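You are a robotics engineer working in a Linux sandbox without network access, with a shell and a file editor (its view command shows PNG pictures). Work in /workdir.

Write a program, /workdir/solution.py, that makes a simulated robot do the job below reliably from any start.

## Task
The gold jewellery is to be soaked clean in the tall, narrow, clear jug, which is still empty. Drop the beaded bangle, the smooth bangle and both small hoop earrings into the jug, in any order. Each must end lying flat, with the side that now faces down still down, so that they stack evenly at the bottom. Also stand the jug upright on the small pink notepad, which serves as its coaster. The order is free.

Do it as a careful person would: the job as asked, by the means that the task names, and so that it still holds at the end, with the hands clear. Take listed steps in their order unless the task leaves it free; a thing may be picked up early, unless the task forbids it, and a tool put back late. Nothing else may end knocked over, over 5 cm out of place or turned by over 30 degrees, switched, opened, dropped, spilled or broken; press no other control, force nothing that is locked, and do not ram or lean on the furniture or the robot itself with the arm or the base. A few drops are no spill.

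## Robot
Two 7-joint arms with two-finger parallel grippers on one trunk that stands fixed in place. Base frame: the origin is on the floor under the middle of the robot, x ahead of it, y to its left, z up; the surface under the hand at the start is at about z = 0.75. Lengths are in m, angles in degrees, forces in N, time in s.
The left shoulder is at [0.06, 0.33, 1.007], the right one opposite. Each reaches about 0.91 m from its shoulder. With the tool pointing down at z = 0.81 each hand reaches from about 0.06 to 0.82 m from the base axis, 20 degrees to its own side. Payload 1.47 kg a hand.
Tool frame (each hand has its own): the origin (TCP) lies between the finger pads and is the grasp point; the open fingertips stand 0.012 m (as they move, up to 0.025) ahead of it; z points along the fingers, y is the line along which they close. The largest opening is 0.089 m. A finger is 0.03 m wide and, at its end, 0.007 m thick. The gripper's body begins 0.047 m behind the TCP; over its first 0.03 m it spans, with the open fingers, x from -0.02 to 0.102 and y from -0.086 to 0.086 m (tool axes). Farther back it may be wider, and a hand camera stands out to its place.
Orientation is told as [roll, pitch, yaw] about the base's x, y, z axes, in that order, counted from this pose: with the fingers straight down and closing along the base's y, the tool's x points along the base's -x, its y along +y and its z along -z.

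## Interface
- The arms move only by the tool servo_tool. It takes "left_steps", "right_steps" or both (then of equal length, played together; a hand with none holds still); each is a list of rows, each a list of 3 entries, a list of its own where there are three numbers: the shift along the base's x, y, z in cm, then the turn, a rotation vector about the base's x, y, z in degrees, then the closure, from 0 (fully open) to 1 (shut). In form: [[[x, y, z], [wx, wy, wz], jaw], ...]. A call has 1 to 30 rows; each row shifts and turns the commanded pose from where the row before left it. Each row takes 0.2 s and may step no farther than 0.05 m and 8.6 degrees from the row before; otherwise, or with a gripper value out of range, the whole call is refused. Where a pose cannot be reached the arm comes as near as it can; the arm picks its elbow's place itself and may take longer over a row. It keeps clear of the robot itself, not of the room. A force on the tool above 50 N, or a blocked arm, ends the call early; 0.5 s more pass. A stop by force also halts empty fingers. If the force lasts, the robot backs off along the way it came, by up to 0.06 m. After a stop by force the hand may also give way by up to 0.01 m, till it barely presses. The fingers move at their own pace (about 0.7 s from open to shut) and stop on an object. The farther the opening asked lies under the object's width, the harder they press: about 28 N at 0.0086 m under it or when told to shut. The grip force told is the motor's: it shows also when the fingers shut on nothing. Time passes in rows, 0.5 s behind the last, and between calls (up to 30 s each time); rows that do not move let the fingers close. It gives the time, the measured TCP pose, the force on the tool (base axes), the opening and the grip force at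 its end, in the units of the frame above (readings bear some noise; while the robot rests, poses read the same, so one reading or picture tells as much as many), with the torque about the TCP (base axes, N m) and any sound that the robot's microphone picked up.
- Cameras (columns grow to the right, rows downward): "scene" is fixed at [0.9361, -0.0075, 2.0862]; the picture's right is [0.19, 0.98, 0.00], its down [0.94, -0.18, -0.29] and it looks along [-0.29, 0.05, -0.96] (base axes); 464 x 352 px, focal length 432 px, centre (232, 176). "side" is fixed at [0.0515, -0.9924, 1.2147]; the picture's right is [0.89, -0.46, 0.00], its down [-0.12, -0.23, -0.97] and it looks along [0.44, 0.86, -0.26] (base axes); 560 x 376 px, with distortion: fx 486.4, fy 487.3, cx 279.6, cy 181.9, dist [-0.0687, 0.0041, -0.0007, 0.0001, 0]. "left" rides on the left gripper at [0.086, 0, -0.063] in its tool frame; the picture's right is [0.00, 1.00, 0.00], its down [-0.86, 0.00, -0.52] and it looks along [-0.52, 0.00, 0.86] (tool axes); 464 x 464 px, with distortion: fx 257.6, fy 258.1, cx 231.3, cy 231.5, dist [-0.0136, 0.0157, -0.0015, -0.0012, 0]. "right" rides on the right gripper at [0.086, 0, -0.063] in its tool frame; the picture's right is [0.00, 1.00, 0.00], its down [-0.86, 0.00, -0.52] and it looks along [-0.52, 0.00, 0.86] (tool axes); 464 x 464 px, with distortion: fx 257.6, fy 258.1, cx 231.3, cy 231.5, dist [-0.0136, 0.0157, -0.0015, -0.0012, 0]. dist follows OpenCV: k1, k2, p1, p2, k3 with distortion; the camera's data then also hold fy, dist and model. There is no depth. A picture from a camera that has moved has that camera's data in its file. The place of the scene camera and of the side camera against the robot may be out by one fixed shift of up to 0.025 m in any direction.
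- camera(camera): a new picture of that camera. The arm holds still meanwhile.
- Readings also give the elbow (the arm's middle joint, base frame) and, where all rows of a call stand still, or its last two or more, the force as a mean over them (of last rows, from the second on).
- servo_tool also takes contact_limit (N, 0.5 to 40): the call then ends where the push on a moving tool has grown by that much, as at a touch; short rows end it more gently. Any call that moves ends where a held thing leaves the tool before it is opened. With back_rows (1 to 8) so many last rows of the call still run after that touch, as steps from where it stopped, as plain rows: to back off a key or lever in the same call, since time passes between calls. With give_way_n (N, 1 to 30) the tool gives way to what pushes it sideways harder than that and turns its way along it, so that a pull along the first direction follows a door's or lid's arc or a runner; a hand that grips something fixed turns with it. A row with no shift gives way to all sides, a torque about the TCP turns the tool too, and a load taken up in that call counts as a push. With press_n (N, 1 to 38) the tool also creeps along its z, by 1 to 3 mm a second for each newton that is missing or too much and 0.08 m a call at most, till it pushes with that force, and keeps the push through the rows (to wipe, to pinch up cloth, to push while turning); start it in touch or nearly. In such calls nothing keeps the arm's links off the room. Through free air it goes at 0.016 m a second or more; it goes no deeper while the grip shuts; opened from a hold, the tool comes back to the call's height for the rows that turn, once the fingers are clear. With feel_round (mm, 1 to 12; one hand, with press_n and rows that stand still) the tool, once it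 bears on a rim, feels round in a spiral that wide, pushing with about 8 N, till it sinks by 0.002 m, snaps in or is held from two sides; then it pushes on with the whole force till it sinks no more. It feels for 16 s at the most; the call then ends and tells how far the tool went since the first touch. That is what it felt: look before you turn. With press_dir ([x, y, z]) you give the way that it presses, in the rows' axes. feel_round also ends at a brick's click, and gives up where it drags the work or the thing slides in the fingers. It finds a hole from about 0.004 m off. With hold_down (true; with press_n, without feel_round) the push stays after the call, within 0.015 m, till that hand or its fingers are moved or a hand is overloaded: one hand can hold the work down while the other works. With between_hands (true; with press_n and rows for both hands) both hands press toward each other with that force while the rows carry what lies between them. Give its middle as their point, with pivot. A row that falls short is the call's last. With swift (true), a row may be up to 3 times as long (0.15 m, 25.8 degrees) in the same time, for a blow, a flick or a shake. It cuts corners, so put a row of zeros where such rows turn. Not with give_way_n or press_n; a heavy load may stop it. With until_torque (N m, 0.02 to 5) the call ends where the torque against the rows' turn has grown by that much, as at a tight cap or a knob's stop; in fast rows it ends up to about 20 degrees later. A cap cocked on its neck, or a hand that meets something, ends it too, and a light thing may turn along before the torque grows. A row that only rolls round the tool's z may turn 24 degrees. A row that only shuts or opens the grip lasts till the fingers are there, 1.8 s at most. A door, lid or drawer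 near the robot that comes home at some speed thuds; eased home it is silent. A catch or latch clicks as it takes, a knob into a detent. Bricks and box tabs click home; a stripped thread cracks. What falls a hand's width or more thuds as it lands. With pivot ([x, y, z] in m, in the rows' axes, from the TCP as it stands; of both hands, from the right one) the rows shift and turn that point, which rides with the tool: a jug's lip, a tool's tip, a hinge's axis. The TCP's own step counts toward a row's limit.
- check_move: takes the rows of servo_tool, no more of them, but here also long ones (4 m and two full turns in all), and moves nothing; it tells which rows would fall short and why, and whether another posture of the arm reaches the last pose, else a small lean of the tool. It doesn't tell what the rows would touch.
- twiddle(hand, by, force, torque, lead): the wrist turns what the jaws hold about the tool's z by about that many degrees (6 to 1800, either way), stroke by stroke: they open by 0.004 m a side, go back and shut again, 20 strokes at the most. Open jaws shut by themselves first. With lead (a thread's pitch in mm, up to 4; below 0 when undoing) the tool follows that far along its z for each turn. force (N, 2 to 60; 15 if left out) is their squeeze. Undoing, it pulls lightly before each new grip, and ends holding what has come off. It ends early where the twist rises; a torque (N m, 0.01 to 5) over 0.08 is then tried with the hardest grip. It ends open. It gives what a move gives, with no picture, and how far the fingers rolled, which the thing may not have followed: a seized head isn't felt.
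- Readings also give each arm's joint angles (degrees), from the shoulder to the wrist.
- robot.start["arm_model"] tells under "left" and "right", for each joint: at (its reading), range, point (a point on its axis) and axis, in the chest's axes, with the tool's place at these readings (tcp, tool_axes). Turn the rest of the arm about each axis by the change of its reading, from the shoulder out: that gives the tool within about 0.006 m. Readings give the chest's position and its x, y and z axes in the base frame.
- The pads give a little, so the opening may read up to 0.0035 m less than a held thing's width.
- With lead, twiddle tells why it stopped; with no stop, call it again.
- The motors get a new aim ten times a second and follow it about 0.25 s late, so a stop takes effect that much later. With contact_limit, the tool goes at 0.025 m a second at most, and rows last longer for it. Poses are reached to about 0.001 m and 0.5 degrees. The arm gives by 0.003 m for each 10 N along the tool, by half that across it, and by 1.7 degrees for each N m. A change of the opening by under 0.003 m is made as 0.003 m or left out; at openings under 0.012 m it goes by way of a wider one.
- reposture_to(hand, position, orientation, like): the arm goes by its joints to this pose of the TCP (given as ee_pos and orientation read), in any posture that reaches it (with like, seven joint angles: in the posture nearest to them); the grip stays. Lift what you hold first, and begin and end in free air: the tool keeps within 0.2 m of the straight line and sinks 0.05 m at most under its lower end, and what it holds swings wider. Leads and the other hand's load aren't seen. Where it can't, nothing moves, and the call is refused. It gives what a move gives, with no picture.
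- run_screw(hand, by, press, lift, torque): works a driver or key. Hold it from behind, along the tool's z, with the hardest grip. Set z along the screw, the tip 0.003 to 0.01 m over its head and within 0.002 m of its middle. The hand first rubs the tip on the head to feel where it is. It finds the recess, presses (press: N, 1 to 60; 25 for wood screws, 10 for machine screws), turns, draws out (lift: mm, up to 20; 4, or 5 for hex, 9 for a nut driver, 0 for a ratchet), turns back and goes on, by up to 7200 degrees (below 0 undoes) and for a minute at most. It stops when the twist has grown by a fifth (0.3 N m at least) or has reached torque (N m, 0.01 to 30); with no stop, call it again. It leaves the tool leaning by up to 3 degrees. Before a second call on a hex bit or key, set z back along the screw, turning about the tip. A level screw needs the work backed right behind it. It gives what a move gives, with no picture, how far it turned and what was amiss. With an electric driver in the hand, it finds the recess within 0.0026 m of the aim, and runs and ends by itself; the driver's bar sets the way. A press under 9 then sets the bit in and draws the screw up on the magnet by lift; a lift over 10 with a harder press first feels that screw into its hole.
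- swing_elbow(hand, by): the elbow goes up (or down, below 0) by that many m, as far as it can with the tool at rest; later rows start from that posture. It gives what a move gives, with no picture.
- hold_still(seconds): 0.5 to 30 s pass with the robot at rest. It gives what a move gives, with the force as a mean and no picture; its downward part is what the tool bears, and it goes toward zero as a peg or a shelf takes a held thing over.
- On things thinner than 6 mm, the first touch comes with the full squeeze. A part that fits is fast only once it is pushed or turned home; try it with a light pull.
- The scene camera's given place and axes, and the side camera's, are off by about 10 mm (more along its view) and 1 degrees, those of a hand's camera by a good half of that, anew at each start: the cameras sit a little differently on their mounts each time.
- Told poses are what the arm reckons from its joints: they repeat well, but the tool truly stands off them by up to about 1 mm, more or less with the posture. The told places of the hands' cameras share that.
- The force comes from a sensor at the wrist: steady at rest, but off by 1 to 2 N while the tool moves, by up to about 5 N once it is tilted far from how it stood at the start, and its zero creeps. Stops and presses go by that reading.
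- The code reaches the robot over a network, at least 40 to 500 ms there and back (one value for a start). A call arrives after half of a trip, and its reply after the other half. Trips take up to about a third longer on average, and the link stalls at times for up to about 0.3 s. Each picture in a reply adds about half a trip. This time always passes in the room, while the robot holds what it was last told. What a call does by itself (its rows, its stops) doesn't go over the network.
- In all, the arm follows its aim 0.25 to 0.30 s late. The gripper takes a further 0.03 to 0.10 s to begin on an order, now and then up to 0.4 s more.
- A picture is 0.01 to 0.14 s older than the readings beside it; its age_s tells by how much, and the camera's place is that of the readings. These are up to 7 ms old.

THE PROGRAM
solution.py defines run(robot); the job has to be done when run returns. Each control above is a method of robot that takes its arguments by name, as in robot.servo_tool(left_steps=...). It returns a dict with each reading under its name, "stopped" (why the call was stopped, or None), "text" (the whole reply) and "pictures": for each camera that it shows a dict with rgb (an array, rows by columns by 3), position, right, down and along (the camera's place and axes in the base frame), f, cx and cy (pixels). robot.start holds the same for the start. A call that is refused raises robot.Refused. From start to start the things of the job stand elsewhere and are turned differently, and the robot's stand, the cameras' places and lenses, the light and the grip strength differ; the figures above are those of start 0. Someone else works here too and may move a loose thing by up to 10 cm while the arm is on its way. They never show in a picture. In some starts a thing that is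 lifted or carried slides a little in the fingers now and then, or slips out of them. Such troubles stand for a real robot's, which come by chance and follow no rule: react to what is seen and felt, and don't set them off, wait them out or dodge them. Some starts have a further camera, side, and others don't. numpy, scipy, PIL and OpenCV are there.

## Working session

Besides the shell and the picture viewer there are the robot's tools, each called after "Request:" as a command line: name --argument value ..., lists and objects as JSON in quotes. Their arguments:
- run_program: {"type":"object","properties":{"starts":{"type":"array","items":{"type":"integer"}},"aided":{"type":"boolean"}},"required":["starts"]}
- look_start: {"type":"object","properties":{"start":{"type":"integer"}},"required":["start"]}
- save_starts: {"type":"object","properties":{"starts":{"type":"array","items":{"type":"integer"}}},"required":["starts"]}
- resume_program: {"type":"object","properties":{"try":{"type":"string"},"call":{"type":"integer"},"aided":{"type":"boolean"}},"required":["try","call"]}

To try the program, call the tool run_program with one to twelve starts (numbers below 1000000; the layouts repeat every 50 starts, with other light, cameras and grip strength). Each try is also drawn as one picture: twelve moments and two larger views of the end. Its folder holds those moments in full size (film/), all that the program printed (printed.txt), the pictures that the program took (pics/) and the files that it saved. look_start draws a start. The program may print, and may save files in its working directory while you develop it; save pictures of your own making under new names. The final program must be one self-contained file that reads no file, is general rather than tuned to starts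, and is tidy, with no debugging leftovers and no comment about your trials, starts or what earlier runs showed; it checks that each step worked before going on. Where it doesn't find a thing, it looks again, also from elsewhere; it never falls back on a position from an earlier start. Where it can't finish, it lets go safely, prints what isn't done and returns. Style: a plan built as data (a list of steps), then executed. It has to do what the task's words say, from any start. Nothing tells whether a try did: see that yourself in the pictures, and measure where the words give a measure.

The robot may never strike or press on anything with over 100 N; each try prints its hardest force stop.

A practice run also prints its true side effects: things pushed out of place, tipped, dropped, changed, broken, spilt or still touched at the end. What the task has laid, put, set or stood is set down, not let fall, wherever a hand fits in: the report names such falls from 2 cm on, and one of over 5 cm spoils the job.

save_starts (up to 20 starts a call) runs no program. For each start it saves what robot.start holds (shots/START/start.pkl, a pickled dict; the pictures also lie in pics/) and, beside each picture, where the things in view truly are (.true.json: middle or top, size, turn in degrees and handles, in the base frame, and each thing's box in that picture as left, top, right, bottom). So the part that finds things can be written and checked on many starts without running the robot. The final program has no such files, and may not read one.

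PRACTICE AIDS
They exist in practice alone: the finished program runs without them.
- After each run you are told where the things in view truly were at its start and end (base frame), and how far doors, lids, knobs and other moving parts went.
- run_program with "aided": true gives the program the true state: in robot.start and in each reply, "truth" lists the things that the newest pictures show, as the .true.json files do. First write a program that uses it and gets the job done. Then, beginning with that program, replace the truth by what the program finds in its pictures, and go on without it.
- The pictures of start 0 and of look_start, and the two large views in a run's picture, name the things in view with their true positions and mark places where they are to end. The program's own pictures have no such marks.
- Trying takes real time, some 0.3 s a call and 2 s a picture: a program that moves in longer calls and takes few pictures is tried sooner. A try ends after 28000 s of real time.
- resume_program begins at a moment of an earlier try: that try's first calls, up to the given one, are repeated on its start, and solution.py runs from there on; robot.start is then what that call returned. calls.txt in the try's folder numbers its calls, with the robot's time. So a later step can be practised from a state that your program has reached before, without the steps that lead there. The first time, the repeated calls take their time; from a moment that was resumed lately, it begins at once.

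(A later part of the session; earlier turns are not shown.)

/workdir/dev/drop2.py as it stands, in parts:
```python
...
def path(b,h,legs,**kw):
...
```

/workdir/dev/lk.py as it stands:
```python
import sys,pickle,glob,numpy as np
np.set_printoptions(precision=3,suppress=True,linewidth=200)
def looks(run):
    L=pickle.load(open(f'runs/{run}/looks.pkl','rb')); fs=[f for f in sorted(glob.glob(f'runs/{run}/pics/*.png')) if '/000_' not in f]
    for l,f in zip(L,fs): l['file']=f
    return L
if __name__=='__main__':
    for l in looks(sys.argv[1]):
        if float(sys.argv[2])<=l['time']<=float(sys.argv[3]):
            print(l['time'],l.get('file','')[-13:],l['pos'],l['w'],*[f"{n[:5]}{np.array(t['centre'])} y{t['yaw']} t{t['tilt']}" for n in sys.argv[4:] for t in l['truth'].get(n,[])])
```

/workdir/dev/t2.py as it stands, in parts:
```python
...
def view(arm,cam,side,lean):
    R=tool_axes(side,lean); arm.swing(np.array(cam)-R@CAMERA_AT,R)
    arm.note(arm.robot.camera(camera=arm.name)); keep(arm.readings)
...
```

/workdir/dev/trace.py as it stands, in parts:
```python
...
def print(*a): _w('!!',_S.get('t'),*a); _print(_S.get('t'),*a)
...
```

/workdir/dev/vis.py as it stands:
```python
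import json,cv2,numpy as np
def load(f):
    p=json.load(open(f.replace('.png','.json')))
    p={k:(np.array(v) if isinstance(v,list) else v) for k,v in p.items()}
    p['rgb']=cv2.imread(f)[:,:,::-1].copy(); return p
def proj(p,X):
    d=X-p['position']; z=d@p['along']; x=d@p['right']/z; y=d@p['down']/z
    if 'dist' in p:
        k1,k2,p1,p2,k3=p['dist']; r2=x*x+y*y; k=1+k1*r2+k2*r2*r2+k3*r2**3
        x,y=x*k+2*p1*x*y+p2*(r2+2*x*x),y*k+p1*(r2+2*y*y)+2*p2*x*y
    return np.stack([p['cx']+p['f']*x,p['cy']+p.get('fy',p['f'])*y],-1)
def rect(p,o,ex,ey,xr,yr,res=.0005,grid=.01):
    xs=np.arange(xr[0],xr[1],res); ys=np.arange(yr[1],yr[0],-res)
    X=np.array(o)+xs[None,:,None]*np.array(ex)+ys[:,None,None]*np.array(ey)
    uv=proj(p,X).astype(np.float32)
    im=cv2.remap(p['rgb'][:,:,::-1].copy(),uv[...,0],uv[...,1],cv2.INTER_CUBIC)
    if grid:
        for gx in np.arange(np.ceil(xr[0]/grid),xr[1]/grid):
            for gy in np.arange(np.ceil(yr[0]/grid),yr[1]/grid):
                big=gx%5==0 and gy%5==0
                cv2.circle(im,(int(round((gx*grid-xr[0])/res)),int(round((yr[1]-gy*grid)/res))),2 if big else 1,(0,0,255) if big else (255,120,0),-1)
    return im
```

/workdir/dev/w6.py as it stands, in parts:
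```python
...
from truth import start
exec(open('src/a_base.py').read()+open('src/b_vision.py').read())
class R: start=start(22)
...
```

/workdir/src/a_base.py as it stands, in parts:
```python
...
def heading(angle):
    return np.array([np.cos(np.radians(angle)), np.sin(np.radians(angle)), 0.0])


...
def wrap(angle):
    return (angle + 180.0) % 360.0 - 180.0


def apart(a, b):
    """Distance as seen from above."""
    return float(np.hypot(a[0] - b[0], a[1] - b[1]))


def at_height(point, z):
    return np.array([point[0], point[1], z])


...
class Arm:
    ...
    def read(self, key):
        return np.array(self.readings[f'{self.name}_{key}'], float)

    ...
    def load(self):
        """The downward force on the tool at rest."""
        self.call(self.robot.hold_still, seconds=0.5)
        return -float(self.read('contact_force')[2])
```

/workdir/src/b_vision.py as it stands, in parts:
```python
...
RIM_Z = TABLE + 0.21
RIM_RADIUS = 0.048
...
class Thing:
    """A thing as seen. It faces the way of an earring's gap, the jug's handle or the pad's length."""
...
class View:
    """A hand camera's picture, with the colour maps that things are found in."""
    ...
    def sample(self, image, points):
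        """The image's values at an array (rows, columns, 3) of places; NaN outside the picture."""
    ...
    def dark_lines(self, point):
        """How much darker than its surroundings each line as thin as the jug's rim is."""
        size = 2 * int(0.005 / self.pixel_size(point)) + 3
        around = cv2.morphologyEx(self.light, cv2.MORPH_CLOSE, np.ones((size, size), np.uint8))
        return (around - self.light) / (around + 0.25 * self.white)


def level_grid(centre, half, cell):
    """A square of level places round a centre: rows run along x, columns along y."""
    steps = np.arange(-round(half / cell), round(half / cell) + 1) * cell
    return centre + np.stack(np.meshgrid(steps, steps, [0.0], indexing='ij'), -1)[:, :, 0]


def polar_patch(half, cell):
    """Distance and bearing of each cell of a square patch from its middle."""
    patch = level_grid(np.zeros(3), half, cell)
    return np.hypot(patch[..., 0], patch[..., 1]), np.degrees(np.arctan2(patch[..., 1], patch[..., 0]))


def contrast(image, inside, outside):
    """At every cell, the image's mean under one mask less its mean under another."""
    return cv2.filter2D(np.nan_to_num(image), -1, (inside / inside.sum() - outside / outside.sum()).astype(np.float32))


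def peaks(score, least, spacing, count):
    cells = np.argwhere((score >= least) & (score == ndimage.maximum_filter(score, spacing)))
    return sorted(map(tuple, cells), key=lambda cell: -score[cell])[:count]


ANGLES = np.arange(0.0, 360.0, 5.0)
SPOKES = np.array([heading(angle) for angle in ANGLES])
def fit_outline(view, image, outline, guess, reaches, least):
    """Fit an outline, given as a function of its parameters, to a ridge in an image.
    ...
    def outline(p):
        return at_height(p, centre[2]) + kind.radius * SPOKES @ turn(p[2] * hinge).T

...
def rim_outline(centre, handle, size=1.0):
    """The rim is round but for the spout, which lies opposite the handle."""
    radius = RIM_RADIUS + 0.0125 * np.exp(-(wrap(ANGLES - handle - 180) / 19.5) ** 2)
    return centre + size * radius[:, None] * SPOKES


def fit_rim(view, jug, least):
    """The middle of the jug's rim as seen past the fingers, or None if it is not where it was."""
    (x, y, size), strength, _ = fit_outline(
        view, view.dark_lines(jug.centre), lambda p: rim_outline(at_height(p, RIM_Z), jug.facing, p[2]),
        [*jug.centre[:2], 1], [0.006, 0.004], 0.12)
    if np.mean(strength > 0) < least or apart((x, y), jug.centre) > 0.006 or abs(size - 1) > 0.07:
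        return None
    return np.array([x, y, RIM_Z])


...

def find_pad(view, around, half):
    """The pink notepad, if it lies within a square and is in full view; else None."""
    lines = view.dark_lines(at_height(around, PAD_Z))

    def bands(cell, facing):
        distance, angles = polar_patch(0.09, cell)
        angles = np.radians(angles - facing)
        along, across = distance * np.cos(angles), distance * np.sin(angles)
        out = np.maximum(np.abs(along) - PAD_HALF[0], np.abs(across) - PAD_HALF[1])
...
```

View /workdir/runs/036_start22/film.png

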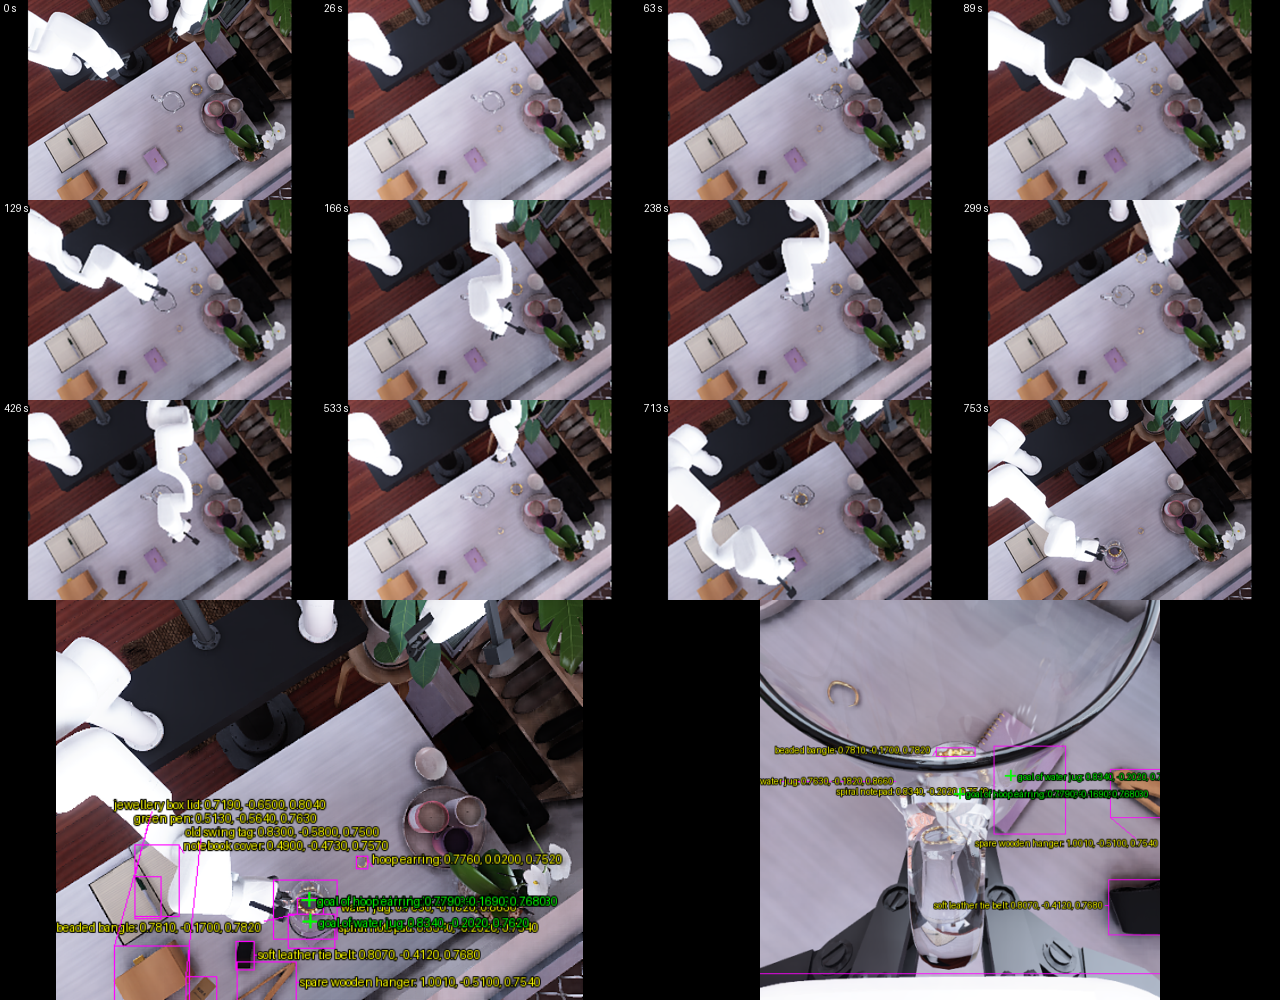

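```bash
cd /workdir; python3 - <<'E'
b=open('src/b_vision.py').read()
i=b.index('def fit_rim'); j=b.index('def find_pad')
b=b[:i]+'''def rim_share(view, outline, strength, fewest):
    """How much of a rim was seen, out of the part that lies before something bright enough to show it."""
    behind = np.nan_to_num(view.sample(cv2.dilate(view.light, np.ones((5, 5))), outline[None])[0])
    return np.mean(strength > 0) / max(fewest, np.mean((strength > 0) | (behind > 0.5 * view.white)))


def fit_rim(view, jug):
    """The middle of the jug's rim as seen past the fingers, or None if it is not where it was."""
    (x, y, size), strength, _ = fit_outline(
        view, view.dark_lines(jug.centre), lambda p: rim_outline(at_height(p, RIM_Z), jug.facing, p[2]),
        [*jug.centre[:2], 1], [0.006, 0.004], 0.12)
    centre = np.array([x, y, RIM_Z])
    share = rim_share(view, rim_outline(centre, jug.facing, size), strength, 0.4)
    return centre if share > 0.5 and apart(centre, jug.centre) < 0.006 and abs(size - 1) < 0.07 else None


def find_jug(view, around, half, least=0.6, z=RIM_Z):
    """The jug whose rim is centred within a square, or None. It has no facing if its spout is hidden."""
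    cell = 0.002
    grid = level_grid(at_height(around, z), half + 0.06, cell)
    lines = view.dark_lines(at_height(around, z))
    off = np.abs(polar_patch(0.06, cell)[0] - RIM_RADIUS)
    score = contrast(np.minimum(view.sample(lines, grid), 0.3), off < 0.0025, (off > 0.005) & (off < 0.009))
    found = []
    for place in peaks(score, 0.03, 9, 4):
        (x, y, size), strength, _ = fit_outline(
            view, lines, lambda p: at_height(p, z) + p[2] * RIM_RADIUS * SPOKES,
            [*grid[place][:2], 1], [0.007, 0.005], 0.12)
        if np.mean(strength > 0) < 0.5 * least or abs(size - 1) > 0.14:
            continue
        outlines = np.array([rim_outline(np.array([x, y, z]), handle, size) for handle in ANGLES])
        handle = ANGLES[np.nansum(np.minimum(view.sample(lines, outlines), 0.3), axis=1).argmax()]
        (x, y, size, handle), strength, _ = fit_outline(
            view, lines, lambda p: rim_outline(at_height(p, z), p[3], p[2]), [x, y, size, handle], [0.005, 0.005], 0.12)
        centre = np.array([x, y, z])
        spout_seen = np.mean(strength[np.abs(wrap(ANGLES - handle - 180)) < 22] > 0) > 0.6
        found.append(Thing('jug', centre, wrap(handle) if spout_seen else None,
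                           rim_share(view, rim_outline(centre, handle, size), strength, 0.8)))
    return max((jug for jug in found if jug.quality > least), key=lambda jug: jug.quality, default=None)


'''+b[j:]
open('src/b_vision.py','w').write(b)
E
cat > dev/w3.py <<'E'
import sys,glob,time; sys.path[:0]=['/workdir','/workdir/dev']
from vis import load,rect
from lk import looks
exec(open('src/a_base.py').read()+open('src/b_vision.py').read())
rng=np.random.default_rng(0)
def fr(view,c,facing):
    (x,y,size),s,_=fit_outline(view,view.dark_lines(c),lambda p:rim_outline(at_height(p,RIM_Z),facing,p[2]),[*c[:2],1],[.006,.004],.12)
    p=np.array([x,y,RIM_Z]); return p,size,rim_share(view,rim_outline(p,facing,size),s,.4)
good={0:[],1:[]};bad=[];wide=[];fp=[]
for r in sorted(glob.glob('runs/03[016]_*')):
    r=r[5:]
    L=looks(r)[:(12 if r.endswith('start7') else 90)]
    for l in L:
        if 'water jug' not in l['truth'] or 'file' not in l: continue
        j=l['truth']['water jug'][0]; c=at_height(j['centre'],RIM_Z)-.024*heading(j['yaw'])
        if l['arm']=='left' and l['w']<.08 and apart(l['pos'],c)<.05 and l['pos'][2]<1.04:
            v=View(load(l['file']),l['mount'])
            p,size,q=fr(v,c+[*rng.normal(0,.001,2),0],j['yaw']); good[int(l['pos'][2]>1)].append(q)
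            if q<.6 or l['axes'][2,0]>.3: print(r,l['file'][-12:],l['pos'],round(l['axes'][2,0],2),round(q,2),(p-c)*1000,size)
            for d in (.012,.02,.05):
                g=c+d*heading(rng.uniform(0,360)); x=fit_rim(v,Thing('jug',g,j['yaw']))
                if x is not None: bad.append((d,round(apart(x,c),3)))
        if l['pos'][2]>1.1 and len(wide)<150 and l['time']<60:
            v=View(load(l['file']),l['mount']); x=find_jug(v,[.58,-.03],.4,.3)
            if x: (wide if apart(x.centre,c)<.02 else fp).append(round(float(x.quality),2))
print({k:np.percentile(v,[0,5,25,50]) for k,v in good.items()},bad,len(good[0])+len(good[1])); print(np.percentile(wide,[0,5,25,50]),sorted(fp))
E
python3 dev/w3.py
```

```text
031_start11 266_left.png [ 0.493 -0.156  0.979] 0.0 0.54 [ 1.002 -2.032  0.   ] 0.9794195874781617
031_start17 152_left.png [ 0.528 -0.036  0.978] 0.0 0.6 [-3.391 -2.34   0.   ] 0.9777525776592734
031_start22 184_left.png [0.546 0.004 1.017] 0.0 0.57 [-0.872  0.968  0.   ] 1.016211035913703
031_start3 156_left.png [ 0.53  -0.117  0.979] 0.0 0.59 [ 2.153 -1.031  0.   ] 0.9946189028559685
036_start18 215_left.png [ 0.61  -0.028  1.022] 0.79 0.48 [ 0.661 -0.363  0.   ] 0.9979147755185988
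036_start18 253_left.png [ 0.61  -0.027  1.021] 0.79 0.53 [-0.629  0.067  0.   ] 1.0139580526473049
036_start18 294_left.png [ 0.609 -0.027  1.022] 0.79 0.54 [-0.394  0.764  0.   ] 1.0150166682402226
{0: array([0.536, 0.61 , 0.653, 0.739]), 1: array([0.481, 0.558, 0.655, 0.746])} [(0.012, 0.01), (0.012, 0.011), (0.02, 0.024)] 122
[0.36 0.52 0.72 0.83] [0.31, 0.31, 0.31, 0.33, 0.34, 0.35, 0.35, 0.36, 0.36, 0.38, 0.38, 0.38, 0.38, 0.38, 0.39, 0.4, 0.4, 0.42, 0.42, 0.43, 0.43, 0.45, 0.47]
numpy/_core/fromnumeric.py:3860: RuntimeWarning: Mean of empty slice.
  return _methods._mean(a, axis=axis, dtype=dtype,
numpy/_core/_methods.py:144: RuntimeWarning: invalid value encountered in scalar divide
  ret = ret.dtype.type(ret / rcount)
```

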